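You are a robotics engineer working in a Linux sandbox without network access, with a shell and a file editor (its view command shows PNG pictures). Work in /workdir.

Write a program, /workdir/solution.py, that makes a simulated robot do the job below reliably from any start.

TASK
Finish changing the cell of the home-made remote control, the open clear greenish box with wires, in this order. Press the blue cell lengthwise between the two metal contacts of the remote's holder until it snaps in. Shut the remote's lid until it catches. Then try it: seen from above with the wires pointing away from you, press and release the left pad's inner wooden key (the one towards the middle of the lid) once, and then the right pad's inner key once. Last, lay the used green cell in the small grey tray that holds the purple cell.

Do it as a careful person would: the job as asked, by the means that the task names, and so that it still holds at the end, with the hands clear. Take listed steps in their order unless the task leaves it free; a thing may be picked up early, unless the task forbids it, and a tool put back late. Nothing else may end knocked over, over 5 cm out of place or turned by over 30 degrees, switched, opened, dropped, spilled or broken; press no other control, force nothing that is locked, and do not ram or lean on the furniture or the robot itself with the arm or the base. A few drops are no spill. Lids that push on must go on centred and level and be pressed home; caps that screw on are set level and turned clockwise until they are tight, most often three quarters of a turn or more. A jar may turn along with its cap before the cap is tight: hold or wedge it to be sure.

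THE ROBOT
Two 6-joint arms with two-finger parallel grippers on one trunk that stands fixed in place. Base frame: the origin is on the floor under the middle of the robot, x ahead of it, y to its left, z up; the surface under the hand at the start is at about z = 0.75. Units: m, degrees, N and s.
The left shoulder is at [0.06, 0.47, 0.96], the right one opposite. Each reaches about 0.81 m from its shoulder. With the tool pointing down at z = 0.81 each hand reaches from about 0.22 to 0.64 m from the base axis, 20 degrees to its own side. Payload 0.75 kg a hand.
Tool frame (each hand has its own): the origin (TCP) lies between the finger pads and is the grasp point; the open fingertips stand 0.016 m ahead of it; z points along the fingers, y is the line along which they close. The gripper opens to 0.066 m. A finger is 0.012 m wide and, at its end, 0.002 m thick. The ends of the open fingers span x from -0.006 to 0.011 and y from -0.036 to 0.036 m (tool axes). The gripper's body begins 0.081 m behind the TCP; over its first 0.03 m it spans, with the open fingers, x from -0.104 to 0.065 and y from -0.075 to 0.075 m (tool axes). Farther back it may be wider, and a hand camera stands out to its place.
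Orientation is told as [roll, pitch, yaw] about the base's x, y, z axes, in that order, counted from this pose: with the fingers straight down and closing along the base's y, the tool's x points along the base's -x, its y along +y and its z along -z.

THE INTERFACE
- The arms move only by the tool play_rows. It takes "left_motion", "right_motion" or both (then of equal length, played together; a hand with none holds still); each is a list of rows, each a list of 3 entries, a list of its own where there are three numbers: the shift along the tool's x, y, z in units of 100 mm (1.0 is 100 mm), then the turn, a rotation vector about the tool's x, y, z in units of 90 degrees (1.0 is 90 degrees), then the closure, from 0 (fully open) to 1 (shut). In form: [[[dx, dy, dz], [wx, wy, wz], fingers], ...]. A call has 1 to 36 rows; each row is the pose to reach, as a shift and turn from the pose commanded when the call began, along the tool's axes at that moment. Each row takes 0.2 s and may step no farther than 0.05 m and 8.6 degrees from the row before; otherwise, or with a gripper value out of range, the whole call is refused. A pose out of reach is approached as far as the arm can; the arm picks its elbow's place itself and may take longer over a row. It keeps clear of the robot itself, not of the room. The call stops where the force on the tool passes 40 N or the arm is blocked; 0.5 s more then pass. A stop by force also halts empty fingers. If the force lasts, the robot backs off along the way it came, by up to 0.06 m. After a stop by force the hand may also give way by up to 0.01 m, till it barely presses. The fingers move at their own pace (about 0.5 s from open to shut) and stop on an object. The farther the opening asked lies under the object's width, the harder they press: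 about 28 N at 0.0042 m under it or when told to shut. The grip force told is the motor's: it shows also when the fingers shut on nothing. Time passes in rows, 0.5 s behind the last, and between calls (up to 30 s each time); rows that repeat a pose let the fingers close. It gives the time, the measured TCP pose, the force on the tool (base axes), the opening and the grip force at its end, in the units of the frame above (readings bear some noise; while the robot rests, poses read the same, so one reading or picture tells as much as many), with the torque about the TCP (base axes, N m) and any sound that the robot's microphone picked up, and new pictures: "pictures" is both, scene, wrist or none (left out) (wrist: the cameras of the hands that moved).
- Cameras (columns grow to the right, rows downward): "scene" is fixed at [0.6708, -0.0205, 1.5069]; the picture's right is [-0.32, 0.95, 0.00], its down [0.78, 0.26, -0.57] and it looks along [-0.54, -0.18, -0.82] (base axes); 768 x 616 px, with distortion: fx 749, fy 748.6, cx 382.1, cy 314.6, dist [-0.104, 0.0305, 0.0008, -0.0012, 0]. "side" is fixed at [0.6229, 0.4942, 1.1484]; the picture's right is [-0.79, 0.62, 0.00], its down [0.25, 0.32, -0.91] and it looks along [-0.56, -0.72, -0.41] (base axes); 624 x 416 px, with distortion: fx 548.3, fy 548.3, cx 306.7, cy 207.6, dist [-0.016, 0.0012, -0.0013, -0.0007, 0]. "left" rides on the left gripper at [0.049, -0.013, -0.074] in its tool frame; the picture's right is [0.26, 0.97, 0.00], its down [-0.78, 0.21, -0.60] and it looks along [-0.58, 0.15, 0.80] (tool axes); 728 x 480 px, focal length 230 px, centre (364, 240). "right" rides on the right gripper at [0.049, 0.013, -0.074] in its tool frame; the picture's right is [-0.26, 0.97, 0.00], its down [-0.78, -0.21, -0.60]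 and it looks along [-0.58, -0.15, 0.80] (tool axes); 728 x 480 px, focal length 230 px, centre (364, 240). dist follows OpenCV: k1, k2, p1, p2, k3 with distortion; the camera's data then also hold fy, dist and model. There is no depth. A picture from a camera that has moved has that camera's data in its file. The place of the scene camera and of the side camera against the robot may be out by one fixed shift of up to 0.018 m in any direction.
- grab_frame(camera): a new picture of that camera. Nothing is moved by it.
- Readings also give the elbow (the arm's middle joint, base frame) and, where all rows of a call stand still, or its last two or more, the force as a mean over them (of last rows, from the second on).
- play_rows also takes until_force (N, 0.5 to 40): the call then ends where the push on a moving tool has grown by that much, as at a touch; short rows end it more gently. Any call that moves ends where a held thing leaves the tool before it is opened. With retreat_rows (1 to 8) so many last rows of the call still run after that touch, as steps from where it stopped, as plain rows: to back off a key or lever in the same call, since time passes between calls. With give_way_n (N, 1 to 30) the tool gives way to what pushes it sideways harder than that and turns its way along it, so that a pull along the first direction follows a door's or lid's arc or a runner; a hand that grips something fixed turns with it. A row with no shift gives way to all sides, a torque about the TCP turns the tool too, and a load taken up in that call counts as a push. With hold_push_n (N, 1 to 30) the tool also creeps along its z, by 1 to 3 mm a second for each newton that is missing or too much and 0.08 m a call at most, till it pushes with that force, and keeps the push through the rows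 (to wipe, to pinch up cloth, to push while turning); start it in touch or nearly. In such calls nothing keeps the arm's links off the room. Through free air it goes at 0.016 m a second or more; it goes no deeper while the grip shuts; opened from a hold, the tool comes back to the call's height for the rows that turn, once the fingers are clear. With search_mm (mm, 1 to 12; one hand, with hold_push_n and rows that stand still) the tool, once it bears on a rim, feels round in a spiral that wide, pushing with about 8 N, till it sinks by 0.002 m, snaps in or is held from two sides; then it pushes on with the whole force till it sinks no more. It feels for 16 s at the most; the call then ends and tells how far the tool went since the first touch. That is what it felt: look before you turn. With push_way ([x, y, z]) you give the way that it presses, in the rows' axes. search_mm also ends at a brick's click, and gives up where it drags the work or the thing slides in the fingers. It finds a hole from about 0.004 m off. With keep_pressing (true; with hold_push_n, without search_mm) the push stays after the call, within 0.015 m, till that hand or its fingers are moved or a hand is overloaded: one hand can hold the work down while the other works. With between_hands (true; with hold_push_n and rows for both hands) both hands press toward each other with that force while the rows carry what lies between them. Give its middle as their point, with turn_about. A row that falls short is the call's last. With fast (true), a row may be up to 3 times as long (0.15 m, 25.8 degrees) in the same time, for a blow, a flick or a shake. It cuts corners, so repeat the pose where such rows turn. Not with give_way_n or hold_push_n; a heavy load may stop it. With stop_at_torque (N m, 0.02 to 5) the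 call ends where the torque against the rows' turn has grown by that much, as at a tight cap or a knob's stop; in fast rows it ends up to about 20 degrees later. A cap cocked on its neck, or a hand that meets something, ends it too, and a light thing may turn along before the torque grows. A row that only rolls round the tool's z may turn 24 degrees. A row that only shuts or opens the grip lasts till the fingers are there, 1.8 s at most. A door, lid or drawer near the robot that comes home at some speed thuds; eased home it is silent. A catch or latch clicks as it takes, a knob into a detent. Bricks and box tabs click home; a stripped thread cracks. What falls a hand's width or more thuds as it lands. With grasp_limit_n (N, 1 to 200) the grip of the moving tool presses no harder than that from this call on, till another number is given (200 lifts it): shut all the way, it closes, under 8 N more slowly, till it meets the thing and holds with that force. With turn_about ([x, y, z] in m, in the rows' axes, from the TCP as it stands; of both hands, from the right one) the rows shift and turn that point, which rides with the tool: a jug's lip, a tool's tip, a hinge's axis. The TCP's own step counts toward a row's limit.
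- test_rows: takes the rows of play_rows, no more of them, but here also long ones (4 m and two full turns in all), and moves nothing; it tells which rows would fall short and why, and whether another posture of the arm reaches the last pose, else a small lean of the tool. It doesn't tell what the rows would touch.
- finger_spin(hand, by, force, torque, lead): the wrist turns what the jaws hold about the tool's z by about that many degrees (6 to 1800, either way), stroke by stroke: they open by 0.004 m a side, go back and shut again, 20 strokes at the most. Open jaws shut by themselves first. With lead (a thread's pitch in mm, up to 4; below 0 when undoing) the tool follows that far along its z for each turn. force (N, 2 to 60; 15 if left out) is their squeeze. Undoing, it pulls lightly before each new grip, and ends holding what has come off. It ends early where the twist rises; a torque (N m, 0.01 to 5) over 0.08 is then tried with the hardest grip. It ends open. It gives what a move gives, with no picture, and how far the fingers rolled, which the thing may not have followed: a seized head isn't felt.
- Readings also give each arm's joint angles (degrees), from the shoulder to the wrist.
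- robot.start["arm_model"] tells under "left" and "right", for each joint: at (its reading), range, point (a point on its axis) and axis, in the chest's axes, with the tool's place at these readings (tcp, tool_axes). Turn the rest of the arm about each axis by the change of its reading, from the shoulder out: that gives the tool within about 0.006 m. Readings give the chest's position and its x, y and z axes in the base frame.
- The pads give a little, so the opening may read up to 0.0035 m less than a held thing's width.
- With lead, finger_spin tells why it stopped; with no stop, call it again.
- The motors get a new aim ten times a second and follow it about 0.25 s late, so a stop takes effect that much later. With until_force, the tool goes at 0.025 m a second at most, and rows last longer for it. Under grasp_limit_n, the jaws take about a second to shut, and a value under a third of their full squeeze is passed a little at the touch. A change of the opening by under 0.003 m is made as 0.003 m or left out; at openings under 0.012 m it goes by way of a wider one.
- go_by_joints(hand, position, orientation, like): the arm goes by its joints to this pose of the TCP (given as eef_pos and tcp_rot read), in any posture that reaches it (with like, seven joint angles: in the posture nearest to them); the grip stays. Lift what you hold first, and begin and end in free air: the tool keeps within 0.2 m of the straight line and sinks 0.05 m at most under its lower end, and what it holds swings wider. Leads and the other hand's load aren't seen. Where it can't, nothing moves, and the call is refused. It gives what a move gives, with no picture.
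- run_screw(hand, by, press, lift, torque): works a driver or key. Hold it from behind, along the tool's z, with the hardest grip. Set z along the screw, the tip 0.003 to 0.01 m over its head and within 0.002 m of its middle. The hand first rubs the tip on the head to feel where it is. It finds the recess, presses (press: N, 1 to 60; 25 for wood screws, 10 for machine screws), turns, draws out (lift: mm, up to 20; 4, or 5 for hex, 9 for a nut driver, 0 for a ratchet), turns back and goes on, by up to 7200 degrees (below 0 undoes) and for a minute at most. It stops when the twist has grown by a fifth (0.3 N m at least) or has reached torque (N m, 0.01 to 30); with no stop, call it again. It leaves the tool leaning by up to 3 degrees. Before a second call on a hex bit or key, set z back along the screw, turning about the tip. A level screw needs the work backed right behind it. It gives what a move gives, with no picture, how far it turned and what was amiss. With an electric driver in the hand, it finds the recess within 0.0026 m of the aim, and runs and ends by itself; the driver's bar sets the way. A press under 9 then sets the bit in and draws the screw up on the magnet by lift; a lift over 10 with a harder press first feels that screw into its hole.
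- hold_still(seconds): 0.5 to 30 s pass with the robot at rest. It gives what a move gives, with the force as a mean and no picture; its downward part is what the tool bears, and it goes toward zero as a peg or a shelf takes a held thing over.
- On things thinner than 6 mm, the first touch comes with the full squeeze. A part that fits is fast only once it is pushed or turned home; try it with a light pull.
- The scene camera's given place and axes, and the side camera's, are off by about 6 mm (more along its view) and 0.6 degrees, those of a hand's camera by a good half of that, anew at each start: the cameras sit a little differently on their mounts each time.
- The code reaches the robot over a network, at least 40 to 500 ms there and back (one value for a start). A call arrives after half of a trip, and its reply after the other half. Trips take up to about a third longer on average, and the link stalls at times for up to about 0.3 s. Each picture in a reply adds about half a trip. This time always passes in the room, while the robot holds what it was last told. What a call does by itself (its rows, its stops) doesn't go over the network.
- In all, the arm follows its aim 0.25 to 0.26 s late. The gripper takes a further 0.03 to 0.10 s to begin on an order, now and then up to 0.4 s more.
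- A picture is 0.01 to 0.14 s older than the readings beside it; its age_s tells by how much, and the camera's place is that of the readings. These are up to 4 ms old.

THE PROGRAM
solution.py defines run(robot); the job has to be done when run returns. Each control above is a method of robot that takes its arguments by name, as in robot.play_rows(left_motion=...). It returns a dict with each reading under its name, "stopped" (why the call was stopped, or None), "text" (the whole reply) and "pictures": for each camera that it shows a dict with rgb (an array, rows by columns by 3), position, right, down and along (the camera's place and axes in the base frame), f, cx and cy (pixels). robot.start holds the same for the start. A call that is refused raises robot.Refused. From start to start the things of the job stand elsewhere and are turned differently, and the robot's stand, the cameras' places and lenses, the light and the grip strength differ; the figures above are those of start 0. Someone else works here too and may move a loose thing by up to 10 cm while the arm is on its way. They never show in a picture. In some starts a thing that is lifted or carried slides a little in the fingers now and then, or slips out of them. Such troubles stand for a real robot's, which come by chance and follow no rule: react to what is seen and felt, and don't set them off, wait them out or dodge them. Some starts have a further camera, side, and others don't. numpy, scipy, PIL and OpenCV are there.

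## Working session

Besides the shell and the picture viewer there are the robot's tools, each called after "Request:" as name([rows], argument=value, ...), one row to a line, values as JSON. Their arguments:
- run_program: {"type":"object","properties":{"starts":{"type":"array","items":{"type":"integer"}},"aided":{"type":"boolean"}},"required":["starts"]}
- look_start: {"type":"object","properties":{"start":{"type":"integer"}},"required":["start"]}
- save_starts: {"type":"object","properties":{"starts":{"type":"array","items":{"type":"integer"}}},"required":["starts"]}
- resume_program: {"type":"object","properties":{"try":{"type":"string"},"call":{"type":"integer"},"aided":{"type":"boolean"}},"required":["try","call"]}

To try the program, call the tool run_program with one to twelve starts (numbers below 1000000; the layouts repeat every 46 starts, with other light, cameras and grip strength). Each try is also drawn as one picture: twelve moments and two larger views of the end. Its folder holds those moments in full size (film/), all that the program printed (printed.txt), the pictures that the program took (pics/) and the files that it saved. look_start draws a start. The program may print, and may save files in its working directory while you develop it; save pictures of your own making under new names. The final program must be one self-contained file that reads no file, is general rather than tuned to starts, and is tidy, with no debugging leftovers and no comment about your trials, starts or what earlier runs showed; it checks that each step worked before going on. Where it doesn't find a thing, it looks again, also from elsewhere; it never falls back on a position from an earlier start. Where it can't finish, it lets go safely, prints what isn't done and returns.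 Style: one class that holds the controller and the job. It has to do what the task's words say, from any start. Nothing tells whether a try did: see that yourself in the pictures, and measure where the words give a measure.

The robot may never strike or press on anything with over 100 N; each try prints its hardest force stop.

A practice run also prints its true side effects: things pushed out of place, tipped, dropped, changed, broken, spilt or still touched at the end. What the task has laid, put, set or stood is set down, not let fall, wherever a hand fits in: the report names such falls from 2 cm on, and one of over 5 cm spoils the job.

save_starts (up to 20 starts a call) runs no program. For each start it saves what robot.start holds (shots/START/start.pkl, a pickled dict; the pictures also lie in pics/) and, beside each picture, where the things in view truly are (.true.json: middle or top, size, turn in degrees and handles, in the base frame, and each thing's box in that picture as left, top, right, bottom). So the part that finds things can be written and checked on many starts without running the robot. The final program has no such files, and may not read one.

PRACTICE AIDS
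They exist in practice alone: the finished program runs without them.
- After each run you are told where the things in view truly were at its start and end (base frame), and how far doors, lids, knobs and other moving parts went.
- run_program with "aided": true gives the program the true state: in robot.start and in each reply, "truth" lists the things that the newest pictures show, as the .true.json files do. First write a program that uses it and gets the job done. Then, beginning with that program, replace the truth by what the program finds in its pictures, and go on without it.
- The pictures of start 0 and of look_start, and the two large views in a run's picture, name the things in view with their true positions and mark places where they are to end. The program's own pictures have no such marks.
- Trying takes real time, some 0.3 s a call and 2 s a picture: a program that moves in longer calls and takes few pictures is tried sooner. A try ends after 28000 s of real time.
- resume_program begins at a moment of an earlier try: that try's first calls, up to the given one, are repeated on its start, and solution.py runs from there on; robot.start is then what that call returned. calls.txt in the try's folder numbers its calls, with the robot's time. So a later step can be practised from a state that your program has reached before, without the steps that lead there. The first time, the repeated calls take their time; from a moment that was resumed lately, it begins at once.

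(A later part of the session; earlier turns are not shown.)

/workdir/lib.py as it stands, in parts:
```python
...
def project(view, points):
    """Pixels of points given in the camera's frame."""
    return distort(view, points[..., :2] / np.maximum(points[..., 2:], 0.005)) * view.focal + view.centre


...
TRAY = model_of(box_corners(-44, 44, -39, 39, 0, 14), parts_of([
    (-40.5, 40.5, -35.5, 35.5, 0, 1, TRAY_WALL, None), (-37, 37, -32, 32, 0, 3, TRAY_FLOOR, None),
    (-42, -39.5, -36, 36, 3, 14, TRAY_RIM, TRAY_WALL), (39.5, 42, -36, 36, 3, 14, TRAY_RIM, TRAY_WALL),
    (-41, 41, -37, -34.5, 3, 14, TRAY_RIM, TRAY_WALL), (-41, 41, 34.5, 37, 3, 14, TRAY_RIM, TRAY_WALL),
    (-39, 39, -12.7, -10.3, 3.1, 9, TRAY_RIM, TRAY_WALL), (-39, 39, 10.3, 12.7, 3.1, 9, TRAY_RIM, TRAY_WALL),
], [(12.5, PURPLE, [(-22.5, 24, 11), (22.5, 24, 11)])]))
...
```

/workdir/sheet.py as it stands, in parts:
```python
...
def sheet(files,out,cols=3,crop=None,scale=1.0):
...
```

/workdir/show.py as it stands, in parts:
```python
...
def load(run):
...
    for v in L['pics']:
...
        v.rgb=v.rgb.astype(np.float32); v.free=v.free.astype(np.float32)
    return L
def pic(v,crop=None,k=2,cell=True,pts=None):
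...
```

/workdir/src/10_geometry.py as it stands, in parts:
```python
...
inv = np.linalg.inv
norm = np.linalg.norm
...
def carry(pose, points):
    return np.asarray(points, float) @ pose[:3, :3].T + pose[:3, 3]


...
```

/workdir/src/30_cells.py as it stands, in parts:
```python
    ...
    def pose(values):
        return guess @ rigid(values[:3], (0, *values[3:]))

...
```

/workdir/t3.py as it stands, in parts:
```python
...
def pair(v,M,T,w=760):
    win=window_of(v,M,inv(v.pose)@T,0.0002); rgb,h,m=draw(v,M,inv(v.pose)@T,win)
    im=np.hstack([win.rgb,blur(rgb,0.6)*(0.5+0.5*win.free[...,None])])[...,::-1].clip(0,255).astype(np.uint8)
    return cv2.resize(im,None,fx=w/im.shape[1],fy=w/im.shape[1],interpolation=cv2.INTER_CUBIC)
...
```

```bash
        obstacles = self.obstacles()
        return np.array([[min(easiest_roll(arm, place, grip, gap, obstacles)[0] for place in places) for grip in grips]
                         for arm in self.arms])

    def pick(self, colour, costs):
        """Takes a cell with the arm and the grip that cost least; gives the arm."""
        index, choice = np.unravel_index(costs.argmin(), costs.shape)
        arm, grip, planned = self.arms[index], GRIPS[choice], self.places[colour]
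        roll = easiest_roll(arm, planned, grip, PICK_GAP, self.obstacles())[1]

        def goal(lift):
            place = self.places[colour]
            if norm(place[:3, 3] - planned[:3, 3]) > 0.045 or place[:3, 0] @ planned[:3, 0] < 0.9:
                raise RuntimeError(f'{NAMES[colour]} has moved')
            return leaned(arm, holding(place, rigid((0, 0, lift)) @ grip, roll))

        self.approach(arm, colour, goal, (0.1, 0.05, 0.022, 0), PICK_GAP)
        cell = inv(arm.view.tool) @ self.places[colour]
        cell = level_cell(cell[:3, 3] * (1, 0, 1), cell[:3, 0] * (1, 0, 1), (0, 0, -1))
        self.set_gap(arm, 0)
        arm.held = SimpleNamespace(colour=colour, cell=cell, taken=cell, source=self.places[colour])
        self.rise(arm, CARRY_HEIGHT)
        self.look(arm)
        return arm

    def let_go(self, arm, gap):
        place = arm.at @ arm.held.cell
        self.places[arm.held.colour], arm.held = level_cell(place[:3, 3], place[:3, 0]), None
        self.set_gap(arm, gap)
        self.rise(arm, 0.05)

    def put(self, arm, name):
        """Lays the held cell in the remote's holder or in the tray."""
        berth, obstacles = BERTHS[name], self.obstacles()
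        (cost, roll), target = min(((easiest_roll(arm, self.places[name] @ place, inv(arm.held.cell), berth.gap, obstacles), place)
                                    for place in berth.places), key=lambda one: one[0])

        def goal(lift):
            grip = inv(arm.held.cell)
            spare = max(0.001, berth.ledge - fingertips(holding(target, grip, roll), berth.gap)[:, 2].min())
            shift = (0, 0, spare) + np.multiply(berth.lead, lift > 0.025)
            pose = self.places[name] @ rigid(shift) @ holding(target, rigid((0, 0, lift)) @ grip, roll)
            if lift < 0.025 and strain(arm, pose) > cost + 25:
                raise RuntimeError(f'{NAMES[name]} has moved out of reach for this grip')
            return leaned(arm, pose, about=arm.held.cell[:3, 3])

        self.approach(arm, name, goal, (0.028, 0.018, 0.009, 0.004, 0), tolerance=0.0015)
        self.let_go(arm, berth.gap)

    def free_spot(self, view, level, arms):
        """A bare place on the table that these arms reach well."""
        points, seen, taken = bare_table(view, level)
        room = cKDTree(np.vstack([points[taken | ~seen], self.obstacles()])[:, :2]).query(points[:, :2])[0]
        far = np.max([norm(points[:, :2] - arm.shoulder[:2], axis=1) for arm in arms], axis=0)
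        cost = (np.maximum(0, 0.055 - room) / 0.01) ** 2 + (np.maximum(0, far - 0.54) / 0.03) ** 2
        cost += (np.maximum(0, 0.3 - points[:, 0]) / 0.02) ** 2 + norm(points - view.pose[:3, 3], axis=1)
        return points[cost.argmin()]

    def set_down(self, arm, place):
        """Lays the held cell on the table."""
        grip = inv(arm.held.cell)
        roll = easiest_roll(arm, place, grip, PICK_GAP, self.obstacles())[1]
        above, near, down = (reachable(arm, rigid((0, 0, lift)) @ holding(place, grip, roll))
                             for lift in (CARRY_HEIGHT, 0.012, -0.003))
        self.travel(arm, above)
        self.look(arm)
        self.move(arm, near, pace=0.008)
        self.push_down(arm, down)
        self.let_go(arm, 0.03)

    def push_down(self, arm, pose):
        self.play(arm, [pose_of(arm, q) for q in aims_for(arm, way_between(arm, arm.at, pose, 0.003) + [pose])[0]])

    def bring(self, colour, name):
        """Takes a cell to its berth; where no one grip suits both ends of the way, it is laid down in between."""
        berths = [self.places[name] @ place for place in BERTHS[name].places]
        here, there = self.awkwardness([self.places[colour]], PICK_GAP), self.awkwardness(berths, BERTHS[name].gap)
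        if (here + there).min() > here.min() + there.min() + 2.5:
            first, second = self.arms[here.min(1).argmin()], self.arms[there.min(1).argmin()]
            for arm in self.arms:
                self.park(arm)
            spot = self.free_spot(self.grab('scene'), TABLE, (first, second))
            swing = np.subtract(*(np.arctan2(*(point - second.shoulder)[1::-1]) for point in (spot, berths[0][:3, 3])))
            spot = level_cell((*spot[:2], self.places[colour][2, 3]), carry(rigid(turn=(0, 0, swing)), berths[0][:3, 0] * (1, 1, 0)))
            self.set_down(self.pick(colour, here + self.awkwardness([spot], PICK_GAP)), spot)
            here = self.awkwardness([self.places[colour]], PICK_GAP)
        arm = self.pick(colour, here + there)
        self.put(arm, name)
        return arm

    def cell_in(self, arm, colour, name):
        """The cell's pose in the frame of the remote or the tray, both taken from the hand's last picture."""
        if not self.find(arm.view, colour):
            self.places.pop(colour, None)
            raise RuntimeError(f'{NAMES[colour]} is not in {NAMES[name]}')
        return inv(self.places[name]) @ self.places[colour]

    # ------------------------------------------------------------ the steps of the job

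    def on_holder(self, cell):
        return abs(cell[0, 0]) > 0.96 and all(np.abs(cell[:3, 3] - SEAT) < mm(7, 4, 13))

    def load_cell(self):
        arm = self.inspect('remote')
        self.loaded = 'blue' in self.places and self.find(arm.view, 'blue') and self.on_holder(self.cell_in(arm, 'blue', 'remote'))
        if not self.loaded:
            arm = self.inspect('blue')
            self.find_plus_end(arm)
            arm = self.bring('blue', 'remote')
            self.track(arm, 'remote')
        for force in (12, 18, 24, 28):
            cell = self.cell_in(arm, 'blue', 'remote')
            self.loaded = self.on_holder(cell)
            if not self.loaded:
                raise RuntimeError('the blue cell does not lie on the holder')
            arm, heard = self.press_cell(cell, force)
            self.rise(arm, 0.05)
            self.track(arm, 'remote')
            cell = self.cell_in(arm, 'blue', 'remote')
            if self.on_holder(cell) and cell[2, 3] < SEAT[2] + (0.0045 if 'snap' in heard else 0.002):
                return
        raise RuntimeError('the blue cell did not snap in')

    def press_cell(self, cell, force):
        """Presses the cell down with the fingers a little apart, towards its raised end; gives the arm and what was heard."""
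        raised = np.clip(cell[2, 0] * np.sign(cell[0, 0]) * 0.2, -0.014, 0.014)
        seat = rigid(SEAT + (raised, 0, 0))
        grips = [rigid((0, 0, 0.0095)) @ grip for grip in GRIPS if abs(carry(grip, TIP)[0]) < 0.005]
        costs = self.awkwardness([self.places['remote'] @ seat], PRESS_GAP, grips)
        costs += [[0.5 * arm.parked + 0.1 * norm(rotvec(inv(arm.at) @ self.places['remote'] @ grip)) for grip in grips] for arm in self.arms]
        index, choice = np.unravel_index(costs.argmin(), costs.shape)
        arm, grip = self.arms[index], grips[choice]
        roll = easiest_roll(arm, self.places['remote'] @ seat, grip, PRESS_GAP, self.obstacles())[1]

        def goal(lift):
            return leaned(arm, self.places['remote'] @ rigid((0, 0, lift)) @ holding(seat, grip, roll), PRESS_STRETCH)

        self.approach(arm, 'remote', goal, (0.035, 0.022, 0.014), PRESS_GAP)
        return arm, self.push(arm, goal(0), force)

    def shut_lid(self):
        if 'remote' not in self.places:
            self.inspect('remote')
        arm, side = self.handiest('remote', [lid_point(LID_OPEN, 0.06, 0.01), CATCH])
        self.raise_lid(arm, side)
        self.swing_lid(arm, side)
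        for force in (10, 16, 22):
            heard = self.press(arm, side, CATCH, force)
            self.lid = 0.0
            if 'click' in heard:
                self.rise(arm, 0.06)
                self.track(arm, 'remote')
                return
        raise RuntimeError('the lid did not catch')

    def raise_lid(self, arm, side):
        """Stands the lid up between both fingers, since a push from behind would only slide the light remote along."""
        end = self.places['remote'] @ lid_pose(np.radians(80)) @ tip_at(HINGE + mm(2, 36, 3), (side, 0, 0), (0, -1, 0))
        hand = inv(self.places['remote']) @ leaned(arm, end, PRESS_STRETCH)
        forward = hand[:3, 1] * np.sign(hand[1, 1])

        def straddle(angle, lift=0.0):
            inner, outer = lid_point(angle, 0.036, 0), lid_point(angle, LID_DEPTH, LID_THICKNESS)
            gap = (inner - outer) @ forward
            point = inner - gap / 2 * forward - lift * hand[:3, 2] + 0.008 * hand[0, 2] * np.array([1, 0, 0])
            return leaned(arm, self.places['remote'] @ tip_at(point, hand[:3, 0], hand[:3, 2])), gap + 0.003

        self.approach(arm, 'remote', lambda lift: straddle(LID_OPEN, lift)[0], (0.065, 0.04, 0), 0.052, 0.004)
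        for angle in np.linspace(LID_OPEN, np.arctan2(-hand[2, 2], -hand[1, 2]), 6):
            pose, gap = straddle(angle)
            self.move(arm, pose, pace=0.004, gap=gap)
        self.set_gap(arm, 0.035)
        self.rise(arm, HOVER)

    def swing_lid(self, arm, side):
        """Pushes the lid along its arc with the shut fingers."""
        def behind(angle, lift=0.0):
            return leaned(arm, self.places['remote'] @ tip_at(lid_point(np.radians(angle), 0.06, 0.01) + (0, 0, lift), (side, 0, 0)))

        start = self.track(arm, 'remote')
        self.move(arm, behind(135, 0.055), gap=0)
        self.move(arm, behind(135), pace=0.012)
        for first, last in ((125, 75), (68, 45), (38, 14)):
            self.move(arm, *(behind(angle) for angle in np.linspace(first, last, 5)), pace=0.006)
            self.lid = np.radians(last)
            if norm(self.track(arm, 'remote')[:3, 3] - start[:3, 3]) > 0.02:
                self.lid = LID_OPEN
                raise RuntimeError('the remote slid along instead of shutting')
        self.lid = np.radians(5)

    def press(self, arm, side, point, force):
        """Presses a point of the lid with the shut fingers and releases it; gives what was heard."""
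        def goal(lift):
            place = self.places['remote']
            pose = leaned(arm, place @ tip_at(point + (0, 0, lift), (side, 0, 0)), PRESS_STRETCH)
            corners = fingertips(pose, 0)
            weights = np.exp(-(corners - corners[0]) @ place[:3, 2] / 0.001)
            return rigid(carry(pose, TIP) - weights @ corners / weights.sum()) @ pose

        self.approach(arm, 'remote', goal, (0.04, 0.022, 0.011), 0)
        return self.push(arm, goal(0), force)

    def try_key(self, pad):
        if 'remote' not in self.places:
            self.inspect('remote')
        arm, side = self.handiest('remote', list(INNER_KEYS.values()))
        for force in (8, 12, 16):
            if 'click' in self.press(arm, side, INNER_KEYS[pad], force):
                return
        raise RuntimeError('the key did not click')

    def store_cell(self):
        self.inspect('tray')
        self.inspect('green')
        arm = self.bring('green', 'tray')
        self.set_gap(arm, OPEN_GAP)
        self.track(arm, 'tray')
        if any(np.abs(self.cell_in(arm, 'green', 'tray')[:3, 3]) > mm(18, 30, 19)):
            raise RuntimeError('the green cell does not lie in the tray')

    def prepare(self):
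        for arm in self.arms:
            self.take_over(arm)
            self.calibrate(arm)
            self.park(arm)

    def recover(self):
        """Lays down what is still held and lifts the hands."""
        for arm in self.arms:
            if arm.held and arm.opening > 0.009:
                self.set_down(arm, arm.held.source)
            arm.held = None
            self.rise(arm, HOVER)

    def attempt(self, step):
        """Tries a step several times; gives the last setback if it never worked."""
        for again in range(TRIES):
            try:
                if again:
                    self.recover()
                return step()
            except (RuntimeError, self.robot.Refused) as error:
                setback = str(error)
                print(f'Setback: {setback}.')
        return setback

    def run(self):
        steps = [('get the arms ready', self.prepare),
                 ('press the blue cell into the holder', self.load_cell),
                 ('shut the lid', self.shut_lid),
                 ("press the left pad's inner key", lambda: self.try_key('left')),
                 ("press the right pad's inner key", lambda: self.try_key('right')),
                 ('lay the green cell in the tray', self.store_cell)]
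        while steps and self.attempt(steps[0][1]) is None:
            steps.pop(0)
        self.attempt(self.recover)
        for arm in self.arms:
            self.attempt(lambda: self.park(arm))
        print('Not done: ' + '; '.join(name for name, _ in steps) + '.' if steps else 'The job is done.')


def run(robot):
    CellChange(robot).run()
E
cat > dbg.py <<'E'


import pickle,sys,time,traceback,os
np.set_printoptions(precision=1,suppress=True,linewidth=200)
class Dbg(CellChange):
    def __init__(self,robot):
        self.pics=[]; self.calls=[]; self.truth={}; self.f=open('log.txt','w'); self.stack=[]; self.t=0; self.t0=time.time(); self.moving='blue'
        super().__init__(robot); self.note(robot.start)
    @property
    def tag(self): return self.stack[-1] if self.stack else ''
    def say(self,*a): print(*a,file=self.f,flush=True)
    def note(self,reply):
        for t in reply.get('truth') or []:
            n=t['name']
            if n=='lithium cell':
                c=np.array(t['centre']); known={k:norm(c-self.truth[k]['centre']) for k in ('blue','green','purple') if k in self.truth}
                n=next((k for k,d in known.items() if d<0.003),None)
                if n is None and 'purple' not in self.truth and t['tilt']>5 and c[1]>0.03 and abs(t['yaw']+89)<3 and c[2]<0.765: n='purple'
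                if n is None: n='blue' if ('blue' not in self.truth and t['yaw']==-90) else 'green' if 'green' not in self.truth else self.moving
            if 'centre' in t: self.truth[n]=t
    def read(self,reply):
        super().read(reply); self.t=reply['t']
        self.calls.append(dict(tag=self.tag,t=reply['t'],arms={a.name:(a.at,getattr(a,'aim',None),a.opening) for a in self.arms},r={k:v for k,v in reply.items() if k not in('pictures','truth','arm_model')}))
        extra=[k for k in reply if not k.startswith(('left_','right_','chest','arm_model')) and k not in('t','stopped','text','pictures','truth') and 'joints allow' not in k]
        if reply.get('stopped') or extra: self.say('  !!',reply['t'],reply.get('stopped'),{k:reply[k] for k in extra})
        return reply
    def grab(self,camera):
        reply=self.robot.grab_frame(camera=camera); self.note(reply); v=view_of(reply['pictures'][camera])
        if reply.get('heard'): self.say('  !! heard at grab',reply['heard'])
        v.cam=camera; v.tag=self.tag; v.truth=dict(self.truth); v.n=len(self.pics); v.found={}; v.lid=self.lid; v.loaded=self.loaded; v.known=dict(self.places); v.t=self.t
        for a in self.arms:
            if a.name==camera: v.mount=a.mount; v.opening=a.opening; v.held=a.held and dict(vars(a.held))
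        self.pics.append(v); return v
    def move(self,arm,*goals,**k):
        super().move(arm,*goals,**k); g=goals[-1]; e=(arm.at[:3,3]-g[:3,3])*1e3
        if norm(e)>3 or VERBOSE: self.say('     move',arm.name,self.t,len(goals),'err',e,'str %.3f'%stretch(arm,g),'lean %.0f'%np.degrees(np.arccos(-g[2,2])))
    def true_of(self,name):
        t=self.truth.get({'remote':'remote control','tray':'cell tray'}.get(name,name))
        if t is None: return None
        return rigid(t['centre'] if name in HUES else [*t['centre'][:2],t['foot_top_z'][0]],[0,0,np.radians(t['yaw'])])
    def find(self,view,name):
        known=self.places.get(name); t0=time.time(); del SCORES[:]; ok=super().find(view,name); o=f'   {view.n} {view.cam} {name} {SCORES[:1]+SCORES[1:][-1:]} {time.time()-t0:.1f}s'
        if not ok: self.say(o,'NOT FOUND'); return ok
        P=view.found[name]=self.places[name]; T=self.true_of(name)
        if known is not None: o+=f' d{(P[:3,3]-known[:3,3])*1e3}'
        else: o+=f' at{P[:3,3]*1e3}'
        if T is not None and (known is None or norm(P[:3,3]-T[:3,3])>.025): o+=f' vs true{(P[:3,3]-T[:3,3])*1e3}'
        if hasattr(view,'tool'):
            o+=f' tip{carry(inv(P)@view.tool,TIP)*1e3}'
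            h=next(a.held for a in self.arms if a.name==view.cam)
            if h and name not in HUES:
                C=inv(P)@view.tool@h.cell; o+=f' cell{C[:3,3]*1e3} {C[1:3,0]*57.3}'
                if T is not None and h.colour in self.truth: o+=f" true{carry(inv(T),self.truth[h.colour]['centre'])*1e3}"
        if name=='remote' and T is not None and 'remote control lid' in self.truth: o+=f" lid {self.truth['remote control lid']['now']:.0f} rc {np.round(T[:2,3]*1e3).astype(int)} {self.truth['remote control']['yaw']:.0f}"
        self.say(o); return ok
    def check_grip(self,arm,view):
        self.moving=arm.held.colour; del SCORES[:]; super().check_grip(arm,view); c=view.inhand=arm.held.cell
        if VERBOSE or len(SCORES)>1 or self.tag=='pick': self.say('     held',view.n,SCORES,arm.opening,(c[:3,3]-TIP)*1e3,'%.1f'%(c[2,0]*57.3),'taken',(arm.held.taken[:3,3]-TIP)*1e3,'%.1f'%(arm.held.taken[2,0]*57.3))
    def cell_in(self,arm,colour,name):
        C=super().cell_in(arm,colour,name); T=self.true_of(name)
        self.say('   cell_in',C[:3,3]*1e3,C[:3,0]*57.3,*(('true',carry(inv(T),self.truth[colour]['centre'])*1e3,self.truth[colour]['tilt']) if T is not None and colour in self.truth else ())); return C
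    def push(self,arm,contact,force):
        h=super().push(arm,contact,force); self.say('   push',force,repr(h),'lean %.0f'%np.degrees(np.arccos(-contact[2,2]))); return h
    def pick(self,colour,costs):
        i,k=np.unravel_index(costs.argmin(),costs.shape); g=GRIPS[k]; self.moving=colour
        c,r=easiest_roll(self.arms[i],self.places[colour],g,PICK_GAP,self.obstacles())
        self.say('   plan',HANDS[i],'total %.1f here %.1f'%(costs.min(),c),'side',np.sign(g[0,0]),'off %.0f pitch %.0f roll %.0f'%(carry(g,TIP)[0]*1e3,g[0,2]*57.3,r*57.3))
        return super().pick(colour,costs)
    def attempt(self,step):
        def logged():
            try: return step()
            except Exception as e:
                self.say('SETBACK',self.t,repr(e))
                if not isinstance(e,RuntimeError): self.say(traceback.format_exc())
                raise
        return super().attempt(logged)
    def save(self):
        for v in self.pics: v.rgb=cv2.imencode('.png',v.rgb.astype(np.uint8))[1]; v.free=cv2.imencode('.png',v.free.astype(np.uint8))[1]
        pickle.dump(dict(pics=self.pics,calls=self.calls,arms=self.arms),open('log.pkl','wb'))
VERBOSE=False
SCORES=[]
def _spy(f):
    def g(*a,**k):
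        r=f(*a,**k); SCORES.append(round(float(r[1]),2)); return r
    return g
align,search,fit_cell=_spy(align),_spy(search),_spy(fit_cell)
def _wrap(name):
    inner=getattr(Dbg,name)
    def method(self,*a,**k):
        self.stack.append(name); self.say(' '*(len(self.stack)-1)+name,*[x if isinstance(x,(str,int,float)) else x.name for x in a if isinstance(x,(str,int,float,SimpleNamespace))],'t=%.0f/%.0f'%(self.t,time.time()-self.t0))
        try: return inner(self,*a,**k)
        finally: self.stack.pop()
    setattr(Dbg,name,method)
for _n in 'calibrate survey inspect find_plus_end pick put set_down press_cell raise_lid swing_lid press try_key recover'.split(): _wrap(_n)
_sleeve=sleeve_on_end
def sleeve_on_end(view,cell,end):
    r=view.sleeve=_sleeve(view,cell,end); view.end=end; J.say('     end',end,'axis',cell[:2,0]*end,'%.3f'%r); return r
def run(robot):
    global J
    J=Dbg(robot)
    try: main(J) if 'main' in globals() else J.run()
    finally: J.say('END',J.t,round(time.time()-J.t0),len(J.pics)); J.save()
E
cat > show.py <<'E'
from lib import *
import pickle,sys,glob
from sheet import sheet
np.set_printoptions(precision=1,suppress=True,linewidth=200)
def load(run):
    L=pickle.load(open((glob.glob(f'runs/{run}/log.pkl') or glob.glob(f'runs/{run}*/log.pkl'))[0],'rb'))
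    for v in L['pics']:
        if v.rgb.ndim<3: v.rgb=cv2.imdecode(v.rgb,-1); v.free=cv2.imdecode(v.free,-1)
        v.rgb=v.rgb.astype(np.float32); v.free=v.free.astype(np.float32)
    return L
def pic(v,crop=None,k=2,cell=True,pts=None):
    x0,y0,x1,y1=crop or (0,0,*v.rgb.shape[1::-1]); x0=max(x0,0); y0=max(y0,0)
    im=cv2.resize(np.ascontiguousarray(v.rgb[y0:y1,x0:x1,::-1]).astype(np.uint8),None,fx=k,fy=k,interpolation=cv2.INTER_CUBIC)
    P=[]
    if cell:
        for C in [c for n,c in getattr(v,'found',{}).items() if n in HUES]+([v.tool@v.inhand] if hasattr(v,'inhand') else []): P+=list(cell_outline(v,inv(v.pose)@C)[0])
        for n,T in getattr(v,'found',{}).items():
            if n not in HUES: P+=list(project(v,carry(inv(v.pose)@T,mm(*rim_of(-49.4,47.9,-36.9,32.6,14)) if n=='remote' else mm(*rim_of(-42,42,-37,37,14)))))
    if pts is not None: P+=list(project(v,carry(inv(v.pose),pts)))
    for p in P:
        ok=sample(v.free,p[None])[0]>.99
        cv2.circle(im,tuple(((p-[x0,y0]+.5)*k-.5).round().astype(int).tolist()),1,(0,255,255) if ok else (0,0,255),-1)
    cv2.putText(im,f'{v.n} {v.tag}',(3,14),0,.5,(255,255,255),1)
    return im
if __name__=='__main__':
    P=load(sys.argv[1])['pics']; ns=[int(a) for a in sys.argv[2:]]
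    sheet([pic(P[n],(130,40,600,400) if P[n].cam in HANDS else None,1.1 if P[n].cam in HANDS else .66) for n in ns],'v/a.png',min(3,len(ns)))
E
./build.sh dbg.py && python -c "import lib"; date
```

```text
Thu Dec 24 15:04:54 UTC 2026
```

Request:
run_program(starts=[13], aided=true)

```text
start 13: the program ran to its end; ended at 483 s after 288 calls; force stops 0; side effects: none; picture: runs/008_start13/film.png
truly, at the start (base frame, m): remote control middle [0.389, -0.119, 0.76], turned -3.0 degrees; remote control lid middle [0.385, -0.18, 0.792], turned to 120.2 degrees (shut 0.0, open 125.0); left pad inner key middle [0.367, -0.187, 0.795], slid to -0.0 (shut 0.0, open 0.002); right pad inner key middle [0.407, -0.19, 0.797], slid to -0.0 (shut 0.0, open 0.002); lithium cell middle [0.248, 0.044, 0.757], turned 22.0 degrees; cell tray top [0.34, 0.1, 0.753], turned -90.0 degrees; lithium cell middle [0.364, 0.1, 0.761], turned -89.0 degrees; cell tray middle [0.34, 0.1, 0.757], turned -90.0 degrees; far small motor middle [0.406, -0.028, 0.758], turned 176.0 degrees; far small motor flag middle [0.406, -0.033, 0.758], turned to -0.0 degrees (shut 0.0, open 360.0); blue and red wire middle [0.429, -0.009, 0.753]; green and black wire middle [0.428, -0.011, 0.754]; left pad forward key middle [0.353, -0.193, 0.808], slid to -0.0 (shut 0.0, open 0.002); far gear motor middle [0.426, -0.02, 0.755], turned 167.0 degrees; green and black wire middle [0.447, 0.022, 0.753]; blue and red wire middle [0.448, 0.021, 0.753]
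truly, at the end (base frame, m): remote control middle [0.389, -0.113, 0.76], turned -3.0 degrees; remote control lid middle [0.388, -0.114, 0.77], turned to -0.0 degrees (shut 0.0, open 125.0); left pad inner key middle [0.371, -0.107, 0.775], slid to -0.0 (shut 0.0, open 0.002); right pad inner key middle [0.412, -0.107, 0.775], slid to -0.0 (shut 0.0, open 0.002); lithium cell middle [0.232, -0.033, 0.757], turned 26.0 degrees; cell tray top [0.34, 0.1, 0.753], turned -90.0 degrees; spare motor middle [0.385, -0.41, 0.758], turned -30.0 degrees; spare motor shaft middle [0.394, -0.394, 0.758], turned to -0.0 degrees (shut 0.0, open 360.0); wire snippet middle [0.365, -0.469, 0.751], turned -20.0 degrees; spare motor middle [0.39, -0.51, 0.758], turned -110.0 degrees; wire snippet middle [0.41, -0.379, 0.751], turned -70.0 degrees; solder coil middle [0.44, -0.44, 0.754], turned -90.0 degrees; craft stick offcut middle [0.375, 0.302, 0.751], turned 10.0 degrees; cardboard plate middle [0.45, 0.39, 0.751], turned -86.0 degrees; craft stick middle [0.44, 0.266, 0.751], turned -82.0 degrees; brass tip cleaner middle [0.525, -0.415, 0.761], turned -90.0 degrees
truly, parts that move: remote control lid turns from 0 (shut) to 125 (open) degrees: 120.2 at the start, -0 to 121.7 on the way, -0 at the end; left pad inner key slides from 0 (shut) to 2 (open) mm: -0 at the start, -0 to -0 on the way, -0 at the end; right pad inner key slides from 0 (shut) to 2 (open) mm: -0 at the start, -0 to -0 on the way, -0 at the end; far small motor flag turns from 0 (shut) to 360 (open) degrees: -0 at the start, -0 to 52906.8 on the way, 52906.8 at the end; left pad forward key slides from 0 (shut) to 2 (open) mm: -0 at the start, -0 to -0 on the way, -0 at the end; left pad outer key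 slides from 0 (shut) to 2 (open) mm: -0 at the start, -0 to -0 on the way, -0 at the end; right pad forward key slides from 0 (shut) to 2 (open) mm: -0 at the start, -0 to -0 on the way, -0 at the end; left pad reverse key slides from 0 (shut) to 2 (open) mm: -0 at the start, -0 to -0 on the way, -0 at the end
Setback: the tray is not where it was.
Setback: the green cell has left the fingers.
Setback: the tray is not where it was.
Setback: the green cell is not where it was.
Setback: the tray is not where it was.
Setback: the green cell has left the fingers.
Not done: lay the green cell in the tray.
```

```bash
cd /workdir; cut -c1-190 runs/008_start13/log.txt | head -150
```

```text
calibrate left t=1/0
     move left 3.7 1 err [-0.6 -1.5 11.8] str 0.577 lean 55
     move left 9.8 1 err [0.2 0.  3. ] str 0.566 lean 0
calibrate right t=11/4
     move right 13.7 1 err [0.7 0.4 5.8] str 0.576 lean 55
     move right 19.9 1 err [2.5 0.5 4.6] str 0.566 lean 0
inspect remote t=20/9
 survey remote t=20/9
   4 scene remote [0.79, 0.72] 1.0s at[ 382.6 -111.4  757.4] vs true[-6.4  7.6  7.4] lid 120 rc [ 389 -119] -3
     move right 24.3 1 err [-0.5 -3.6 -0.8] str 0.821 lean 0
   5 right remote [0.11, 0.9] 1.3s d[  2.3 -15.2  -4.4] tip[ -8.7  10.2 101.3] lid 120 rc [ 389 -119] -3
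inspect blue t=24/14
 survey blue t=24/14
     move right 28.6 1 err [-4.6  2.2  7. ] str 0.566 lean 0
   6 scene blue [0.74, 0.89] 0.1s at[ 292.7 -162.4  763.2] vs true[-7.3  7.6  6.2]
   7 right blue [0.83] 0.0s d[ 4.8 -8.8  7.1] tip[ 6.4  5.3 86.9]
find_plus_end right t=34/18
   8 right blue [0.74, 0.59] 0.1s d[0.6 2.5 1.6] tip[94.   1.3 86. ]
     end 1 axis [0. 1.] 0.169
     move right 43.9 1 err [2.7 0.3 4.5] str 0.548 lean 0
   9 right blue [0.43, 0.53] 0.2s d[ -0.6  -9.4 -11.3] tip[-94.1  -4.2  95. ]
     end -1 axis [-0. -1.] 0.228
pick blue t=44/24
   plan right total 1.4 here 0.5 side 1.0 off 0 pitch 4 roll 10
   10 right blue [0.98] 0.0s d[ 1.6 -4.6  5.6] tip[ -4.  -16.2  90.8]
   11 right blue [1.0] 0.0s d[ 2.2  1.4 -1.3] tip[ 3.6 -8.4 48.2]
   12 right blue [0.96] 0.0s d[ 1.   1.1 -0.6] tip[ 1.7 -2.9 19.6]
   13 right blue [0.91] 0.0s d[ 1.2  0.9 -0.7] tip[ 0.8  1.8 -2.5]
     held 14 [0.92] 0.0125 [-0.9  0.4 -2.4] 5.7 taken [-0.6  0.  -2.9] 3.8
put right remote t=56/31
   15 right remote [0.69] 0.1s d[6.6 1.4 0.5] tip[-4.  -0.2 39.5] cell[-5.4 -0.2 40.9] [-0.   0.3] true[-6.  -0.3 40. ] lid 120 rc [ 389 -119] -3
   16 right remote [0.67] 0.1s d[ 0.5  0.2 -0.6] tip[  0.7 -19.5  32.3] cell[ -0.5 -19.6  33.7] [-0.1 -0.5] true[ -1.  -19.1  33. ] lid 120 rc [ 389 -119] -3
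   17 right remote [0.68] 0.1s d[0.3 0.2 0.1] tip[  1.  -22.1  22.4] cell[ -0.3 -22.3  23.3] [-0.1 -1.3] true[ -0.8 -22.1  23. ] lid 120 rc [ 389 -119] -3
   18 right remote [0.66] 0.1s d[ 0.5 -0.1 -0.2] tip[  1.8 -21.3  18.7] cell[  0.  -21.4  19.3] [0.  1.5] true[  0.1 -21.   19. ] lid 120 rc [ 389 -119] -3
   19 right remote [0.7] 0.1s d[0.  0.6 0.6] tip[  1.8 -22.1  14.1] cell[  0.4 -22.1  15.3] [-0.4  0.5] true[  0.1 -21.   15. ] lid 121 rc [ 389 -119] -3
   20 right remote [0.68] 0.1s d[-1.2  0.7 -0.6] tip[  1.8 -21.2  46. ] lid 121 rc [ 389 -117] -2
   20 right blue [1.0] 0.0s d[-0.8  1.3 -0.1] tip[ 1.8  2.3 30.2]
   cell_in [  0.5 -22.3  15.7] [57.3 -1.4  0.9] true [ -0.2 -22.   15. ] 17
press_cell 12 t=72/44
   21 right remote [0.81] 0.1s d[-1.4  0.7 -0.1] tip[  6.4 -23.5  51.6] lid 121 rc [ 389 -117] -2
   22 right remote [0.79] 0.1s d[1.  0.4 0.7] tip[  3.  -21.5  35.6] lid 121 rc [ 389 -117] -2
   23 right remote [0.78] 0.1s d[0.1 0.4 0.3] tip[  3.7 -22.9  28.2] lid 121 rc [ 389 -117] -2
  !! 80.6 None {'heard': 'snap'}
   push 12 'snap' lean 3
   24 right remote [0.82] 0.1s d[-1.2 -1.8 -0.1] tip[  6.8 -22.9  40.4] lid 122 rc [ 388 -119] -2
   24 right blue [0.82] 0.0s d[-1.5 -0.5 -2.6] tip[ 8.5  0.4 27.4]
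   cell_in [  0.  -22.2  12.5] [57.2 -1.   3.5] true [ -0.2 -22.    9. ] 26
raise_lid right 1 t=81/51
   25 right remote [0.83] 0.1s d[-2.5 -2.1 -0.5] tip[  8.6 -54.1 113.3] lid 122 rc [ 388 -119] -2
   26 right remote [0.8] 0.1s d[ 2.   1.1 -0.4] tip[  2.4 -64.3  87.3] lid 122 rc [ 388 -119] -2
   27 right remote [0.75] 0.1s d[1.7 0.6 0.4] tip[  0.7 -70.4  45.4] lid 122 rc [ 388 -119] -2
     move right 90.8 1 err [-0.8 -2.2 -2.3] str 0.773 lean 11
swing_lid right 1 t=100/66
   28 right remote [0.83] 0.1s d[-2.3  6.6  0.5] tip[  6.3 -32.  101.1] lid 88 rc [ 389 -111] -2
     move right 102.1 1 err [ 0.7 -0.1  3.8] str 0.727 lean 2
   29 right remote [0.7] 0.1s d[ 0.4  1.3 -1.5] tip[  1.9 -31.3  76. ] lid 75 rc [ 389 -111] -2
   30 right remote [0.77] 0.1s d[0.2 0.2 1.1] tip[ 1.1 -1.5 61. ] lid 44 rc [ 389 -111] -2
   31 right remote [0.78] 0.1s d[0.5 0.4 1. ] tip[ 2.8 18.8 36.1] lid 15 rc [ 389 -111] -2
press right 1 10 t=114/79
   32 right remote [0.67] 0.1s d[-0.1  0.5  3. ] tip[ 4.5 32.1 54.5] lid 15 rc [ 389 -111] -2
   33 right remote [0.68] 0.1s d[ 0.7  0.6 -0.7] tip[ 0.6 25.5 41.2] lid 15 rc [ 389 -111] -2
     move right 120.5 1 err [-2.7 -2.7 -2.2] str 0.798 lean 7
   34 right remote [0.69] 0.1s d[0.8 0.5 0.7] tip[-0.6 22.6 29. ] lid 13 rc [ 389 -111] -2
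   35 right remote [0.7] 0.1s d[-0.3 -0.5 -1.1] tip[ 3.1 26.  33.5] lid 13 rc [ 389 -111] -2
  !! 126.1 None {'heard': 'click'}
   push 10 'click' lean 5
   36 right remote [0.84] 0.1s d[-2.  -1.9 -2.6] tip[ 2.9 20.4 58. ] lid -0 rc [ 389 -111] -2
try_key left t=127/89
 press right 1 8 t=127/89
   37 right remote [0.84] 0.1s d[ 0.3 -0.9 -0.3] tip[-16.4   5.2  65.3] lid -0 rc [ 389 -111] -2
   38 right remote [0.81] 0.1s d[ 0.8  0.4 -0. ] tip[-17.8   4.7  45.1] lid -0 rc [ 389 -111] -2
   39 right remote [0.8] 0.1s d[ 0.3  0.4 -0.1] tip[-18.4   6.4  34.6] lid -0 rc [ 389 -111] -2
  !! 136.7 None {'heard': 'click, click, click, click'}
   push 8 'click, click, click, click' lean 3
try_key right t=137/95
 press right 1 8 t=137/95
   40 right remote [0.82] 0.1s d[-1.2  0.2  1.1] tip[24.2  6.9 62.9] lid -0 rc [ 389 -111] -2
   41 right remote [0.81] 0.1s d[ 0.4  0.3 -0.1] tip[21.5  8.  47.7] lid -0 rc [ 389 -111] -2
   42 right remote [0.78] 0.1s d[ 0.5 -0.1 -0.1] tip[20.1  6.8 34. ] lid -0 rc [ 389 -111] -2
   43 right remote [0.79] 0.1s d[ 0.1  0.3 -0.1] tip[21.4  6.9 34.3] lid -0 rc [ 389 -111] -2
  !! 147.8 None {'heard': 'click, click, click, click'}
   push 8 'click, click, click, click' lean 2
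inspect tray t=148/105
 survey tray t=148/105
     move right 156.8 1 err [-3.  -0.2  4.3] str 0.566 lean 0
   44 scene tray [0.81, 0.68] 0.9s at[337.5 106.2 760. ] vs true[-2.5  6.2 10. ]
   45 left tray [0.68] 0.1s d[-1.1 -5.6 -7.5] tip[ -6.7  -1.4 103.3]
inspect green t=163/112
 survey green t=163/112
     move left 168.5 1 err [-0.4  0.5  5.5] str 0.566 lean 0
   46 scene green [0.8] 0.0s at[239.4  52.9 761.5] vs true[-8.6  8.9  4.5]
   47 left green [0.46, 0.89] 0.0s d[ 3.5 -6.4  0.7] tip[-0.4  8.1 92.4]
pick green t=173/117
   plan left total 0.2 here 0.1 side 1.0 off -0 pitch -8 roll 0
   48 left green [0.83] 0.0s d[2.8 1.4 2.8] tip[-2.9  0.1 94.5]
   49 left green [0.87] 0.0s d[ 1.7  0.2 -0.6] tip[-1.9 -0.7 47.7]
   50 left green [0.8] 0.0s d[ 0.6  0.5 -1.5] tip[-2.6 -0.1 21.3]
   51 left green [0.91] 0.0s d[1.3 0.5 0.7] tip[-3.6  1.2 -3.8]
     held 52 [0.96] 0.0126 [ 2.3 -0.4 -4. ] -6.3 taken [ 3.   0.  -4.3] -9.5
put left tray t=190/126
   53 left tray [0.42, 0.48] 1.0s d[2.  1.4 1.3] tip[-2.5 -1.6 36.4] cell[-0.4 -1.2 39.6] [-0.2  1.4] true[-0. -3. 39.]
   54 left tray [0.39, 0.44] 1.1s NOT FOUND
SETBACK 202.4 RuntimeError('the tray is not where it was')
recover t=202/135
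 set_down left t=202/135
     move left 204.9 1 err [-1.  -0.6 -2.8] str 0.787 lean 7
     move left 222.8 1 err [ 0.9  2.8 -1.2] str 0.767 lean 5
inspect tray t=225/148
 survey tray t=225/148
     move left 230.5 1 err [-1.4  0.1  5.5] str 0.566 lean 0
   56 side tray [0.41, 0.46] 0.8s at[249.4  66.  742.2] vs true[-90.6 -34.   -7.8]
   57 left tray [0.03, 0.7] 1.0s d[83.5 37.7  8.1] tip[ 36.7 -84.4 105.2]
   58 left tray [0.68] 0.1s d[ 3.5 -3.3  2.2] tip[ -2.6  -4.  103.9]
inspect green t=239/156
   59 left green [0.41, 0.87] 0.0s d[-7.9 -3.8  1.7] tip[ 7.2  0.6 90.8]
pick green t=243/158
   plan left total 0.2 here 0.1 side 1.0 off -0 pitch -4 roll 5
   60 left green [0.78] 0.0s d[2.4 2.2 0.7] tip[-5.1 -8.  94.3]
   61 left green [0.72, 0.74] 0.0s d[ 1.2  0.5 -2.1] tip[-4.1 -3.2 48.4]
   62 left green [0.72, 0.74] 0.0s d[ 1.   0.2 -0.4] tip[-3.7  0.  20.4]
   63 left green [0.88] 0.0s d[1.5 0.7 1.6] tip[-3.4  2.8 -5.8]
   64 left green [0.89] 0.0s d[-0.7 -0.2 -0.4] tip[-1.2  0.3 -4.4]
     move left 261.3 1 err [-0.2  0.1 -3.2] str 0.797 lean 4
SETBACK 261.3 RuntimeError('the green cell has left the fingers')
recover t=261/166
inspect tray t=263/167
   66 left tray [0.73] 0.1s d[-0.9  2.7 -0.1] tip[  3.   -0.5 102.9]
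inspect green t=266/169
   67 left green [0.66, 0.86] 0.0s d[ -3.8   3.9 -24.6] tip[-1.8 -4.3 90.1]
pick green t=270/171
   plan left total 0.1 here 0.1 side 1.0 off -0 pitch -4 roll 5
   68 left green [0.86] 0.0s d[ 0.5 -0.7  0.5] tip[-2.8 -4.9 94.4]
   69 left green [0.85] 0.0s d[ 0.8 -0.3 -2.9] tip[-2.7 -3.4 49.8]
   70 left green [0.78] 0.0s d[ 1.4  0.5 -0.1] tip[-2.3 -0.2 18.6]
   71 left green [0.65, 0.78] 0.1s d[ 0.5  0.3 -1.2] tip[-3.2  1.  -2.3]
     held 72 [0.82] 0.0126 [ 2.8 -0.5 -2.7] -2.5 taken [ 3.1  0.  -2.6] -3.5
put left tray t=281/177
     held 73 [0.56, 0.65] 0.0126 [-0.2 -0.2 -0.8] -6.9 taken [ 3.1  0.  -2.6] -3.5
   73 left tray [0.45, 0.48] 0.9s d[ 3.2 -1.1  1.7] tip[-5.4 -2.2 36. ] cell[-5.5 -2.  36.8] [-0.1  4.7] true[-3. -5. 39.]
     held 74 [0.69, 0.65] 0.0126 [-0.2 -0.  -0.5] -7.2 taken [ 3.1  0.  -2.6] -3.5
   74 left tray [0.39, 0.45] 0.9s NOT FOUND
SETBACK 292.4 RuntimeError('the tray is not where it was')
recover t=292/186
 set_down left t=292/186
inspect tray t=314/195
 survey tray t=314/195
   76 left tray [0.72, 0.77] 0.9s at[332.9  99.  753.8] vs true[-7.1 -1.   3.8] tip[-24.9  26.9 202.6]
   77 left tray [0.68] 0.1s d[ 3.6  1.7 -1.4] tip[  2.6  -5.5 101.3]
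inspect green t=325/201
   78 left green [0.83] 0.0s d[-7.9 -2.5  3.7] tip[-1.1 -1.1 91.4]
```

```bash
cd /workdir; python - <<'E'
from t3 import *
P=load('008')['pics']
def zoom(v,C,size=0.04,k=220,cell=True):
    p=project(v,carry(inv(v.pose),C[:3,3])).astype(int); d=norm(C[:3,3]-v.pose[:3,3]); h=int(size*230/d)
    return pic(v,(p[0]-h,p[1]-h,p[0]+h,p[1]+h),k/h,cell)
ims=[zoom(P[n],P[n].found['blue'],cell=c) for n,c in((8,0),(9,0),(20,1),(24,1))]+[zoom(P[n],P[n].found['green']) for n in (49,51,64)]+[zoom(P[65],P[64].found['green'])]
top=np.vstack([np.hstack([cv2.resize(i,(440,440)) for i in ims[k:k+4]]) for k in (0,4)])
b=[pair(P[n],TRAY,P[n].found['tray'],880) for n in (45,53)]
sheet(b,'v/b.png',2); b=cv2.imread('v/b.png'); cv2.imwrite('v/a.png',np.vstack([top,cv2.resize(b,(1760,b.shape[0]))]))
E
grep -n -i "left the\|!!" runs/008_start13/log.txt | tail; sed -n '151,400p' runs/008_start13/log.txt | grep -v "move\|tray" | cut -c1-150 | head -50
```

```text
43:  !! 80.6 None {'heard': 'snap'}
65:  !! 126.1 None {'heard': 'click'}
73:  !! 136.7 None {'heard': 'click, click, click, click'}
81:  !! 147.8 None {'heard': 'click, click, click, click'}
124:SETBACK 261.3 RuntimeError('the green cell has left the fingers')
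216:SETBACK 473.6 RuntimeError('the green cell has left the fingers')
pick green t=329/203
   plan left total 0.1 here 0.0 side 1.0 off -0 pitch -4 roll 0
   79 left green [0.84] 0.0s d[ 2.3  1.6 -1.9] tip[ -4.6  -2.6 100.5]
   80 left green [0.0] 0.0s NOT FOUND
SETBACK 339.8 RuntimeError('the green cell is not where it was')
recover t=340/207
inspect green t=345/209
 survey green t=345/209
   82 side green [0.38] 0.0s NOT FOUND
   83 left green [] 0.0s NOT FOUND
   84 right green [] 0.0s NOT FOUND
   85 left green [] 0.0s NOT FOUND
   86 right green [] 0.0s NOT FOUND
   87 left green [0.87] 0.0s at[229.  -40.3 763.1] vs true[ -3.  -10.3   6.1] tip[-252.7 -135.6  221.4]
   88 left green [0.13, 0.89] 0.0s d[ 0.2 14.6  1.6] tip[ 7.6 11.2 88.9]
pick green t=385/226
   plan left total 0.7 here 0.6 side -1.0 off 0 pitch 8 roll -10
   89 left green [0.87] 0.0s d[ 0.4 -1.5 -0.2] tip[ 2.9 14.1 94. ]
   90 left green [0.83] 0.0s d[ 0.8  0.4 -1.8] tip[ 4.2  5.1 45.4]
   91 left green [0.77] 0.0s d[ 1.   0.2 -0.8] tip[ 2.9  1.4 16. ]
   92 left green [0.79] 0.0s d[1.6 0.4 1.1] tip[ 3.7 -2.9 -5.2]
   93 left green [0.79] 0.0s d[0.1 0.1 1. ] tip[ 2.5 -0.9 -3.5]
     held 94 [0.84] 0.012 [ 1.6 -0.4 -3.6] 8.0 taken [ 1.8  0.  -4. ] 9.6
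recover t=406/240
 set_down left t=406/240
inspect green t=440/257
   100 right green [0.15, 0.85] 0.1s d[ -5.2 -13.6   1.1] tip[ -9.3 -11.2  89.5]
pick green t=450/261
   plan left total 0.6 here 0.5 side -1.0 off 0 pitch 8 roll -10
   101 left green [0.12, 0.8] 0.1s d[-0.7 14.1 -1.6] tip[ 7.2 30.7 97.6]
   102 left green [0.76] 0.0s d[ 1.3  0.3 -1.7] tip[ 2.6  5.1 39.8]
   103 left green [0.79] 0.0s d[ 0.6  0.1 -0.3] tip[ 3.4  4.  19.9]
   104 left green [0.8] 0.0s d[1.7 0.3 1.6] tip[ 6.  -0.8 -4. ]
   105 left green [0.73, 0.71] 0.0s d[-0.9  0.4 -2.2] tip[ 1.2 -4.6 -6. ]
   106 left green [0.84] 0.0s d[0.8 0.3 2. ] tip[ 4.7 -0.9 -7.8]
   107 left green [0.76] 0.0s d[-0.6 -0.3  0.3] tip[ 1.8  0.5 -2.2]
SETBACK 473.6 RuntimeError('the green cell has left the fingers')
recover t=474/272
END 482.6 275 109
```

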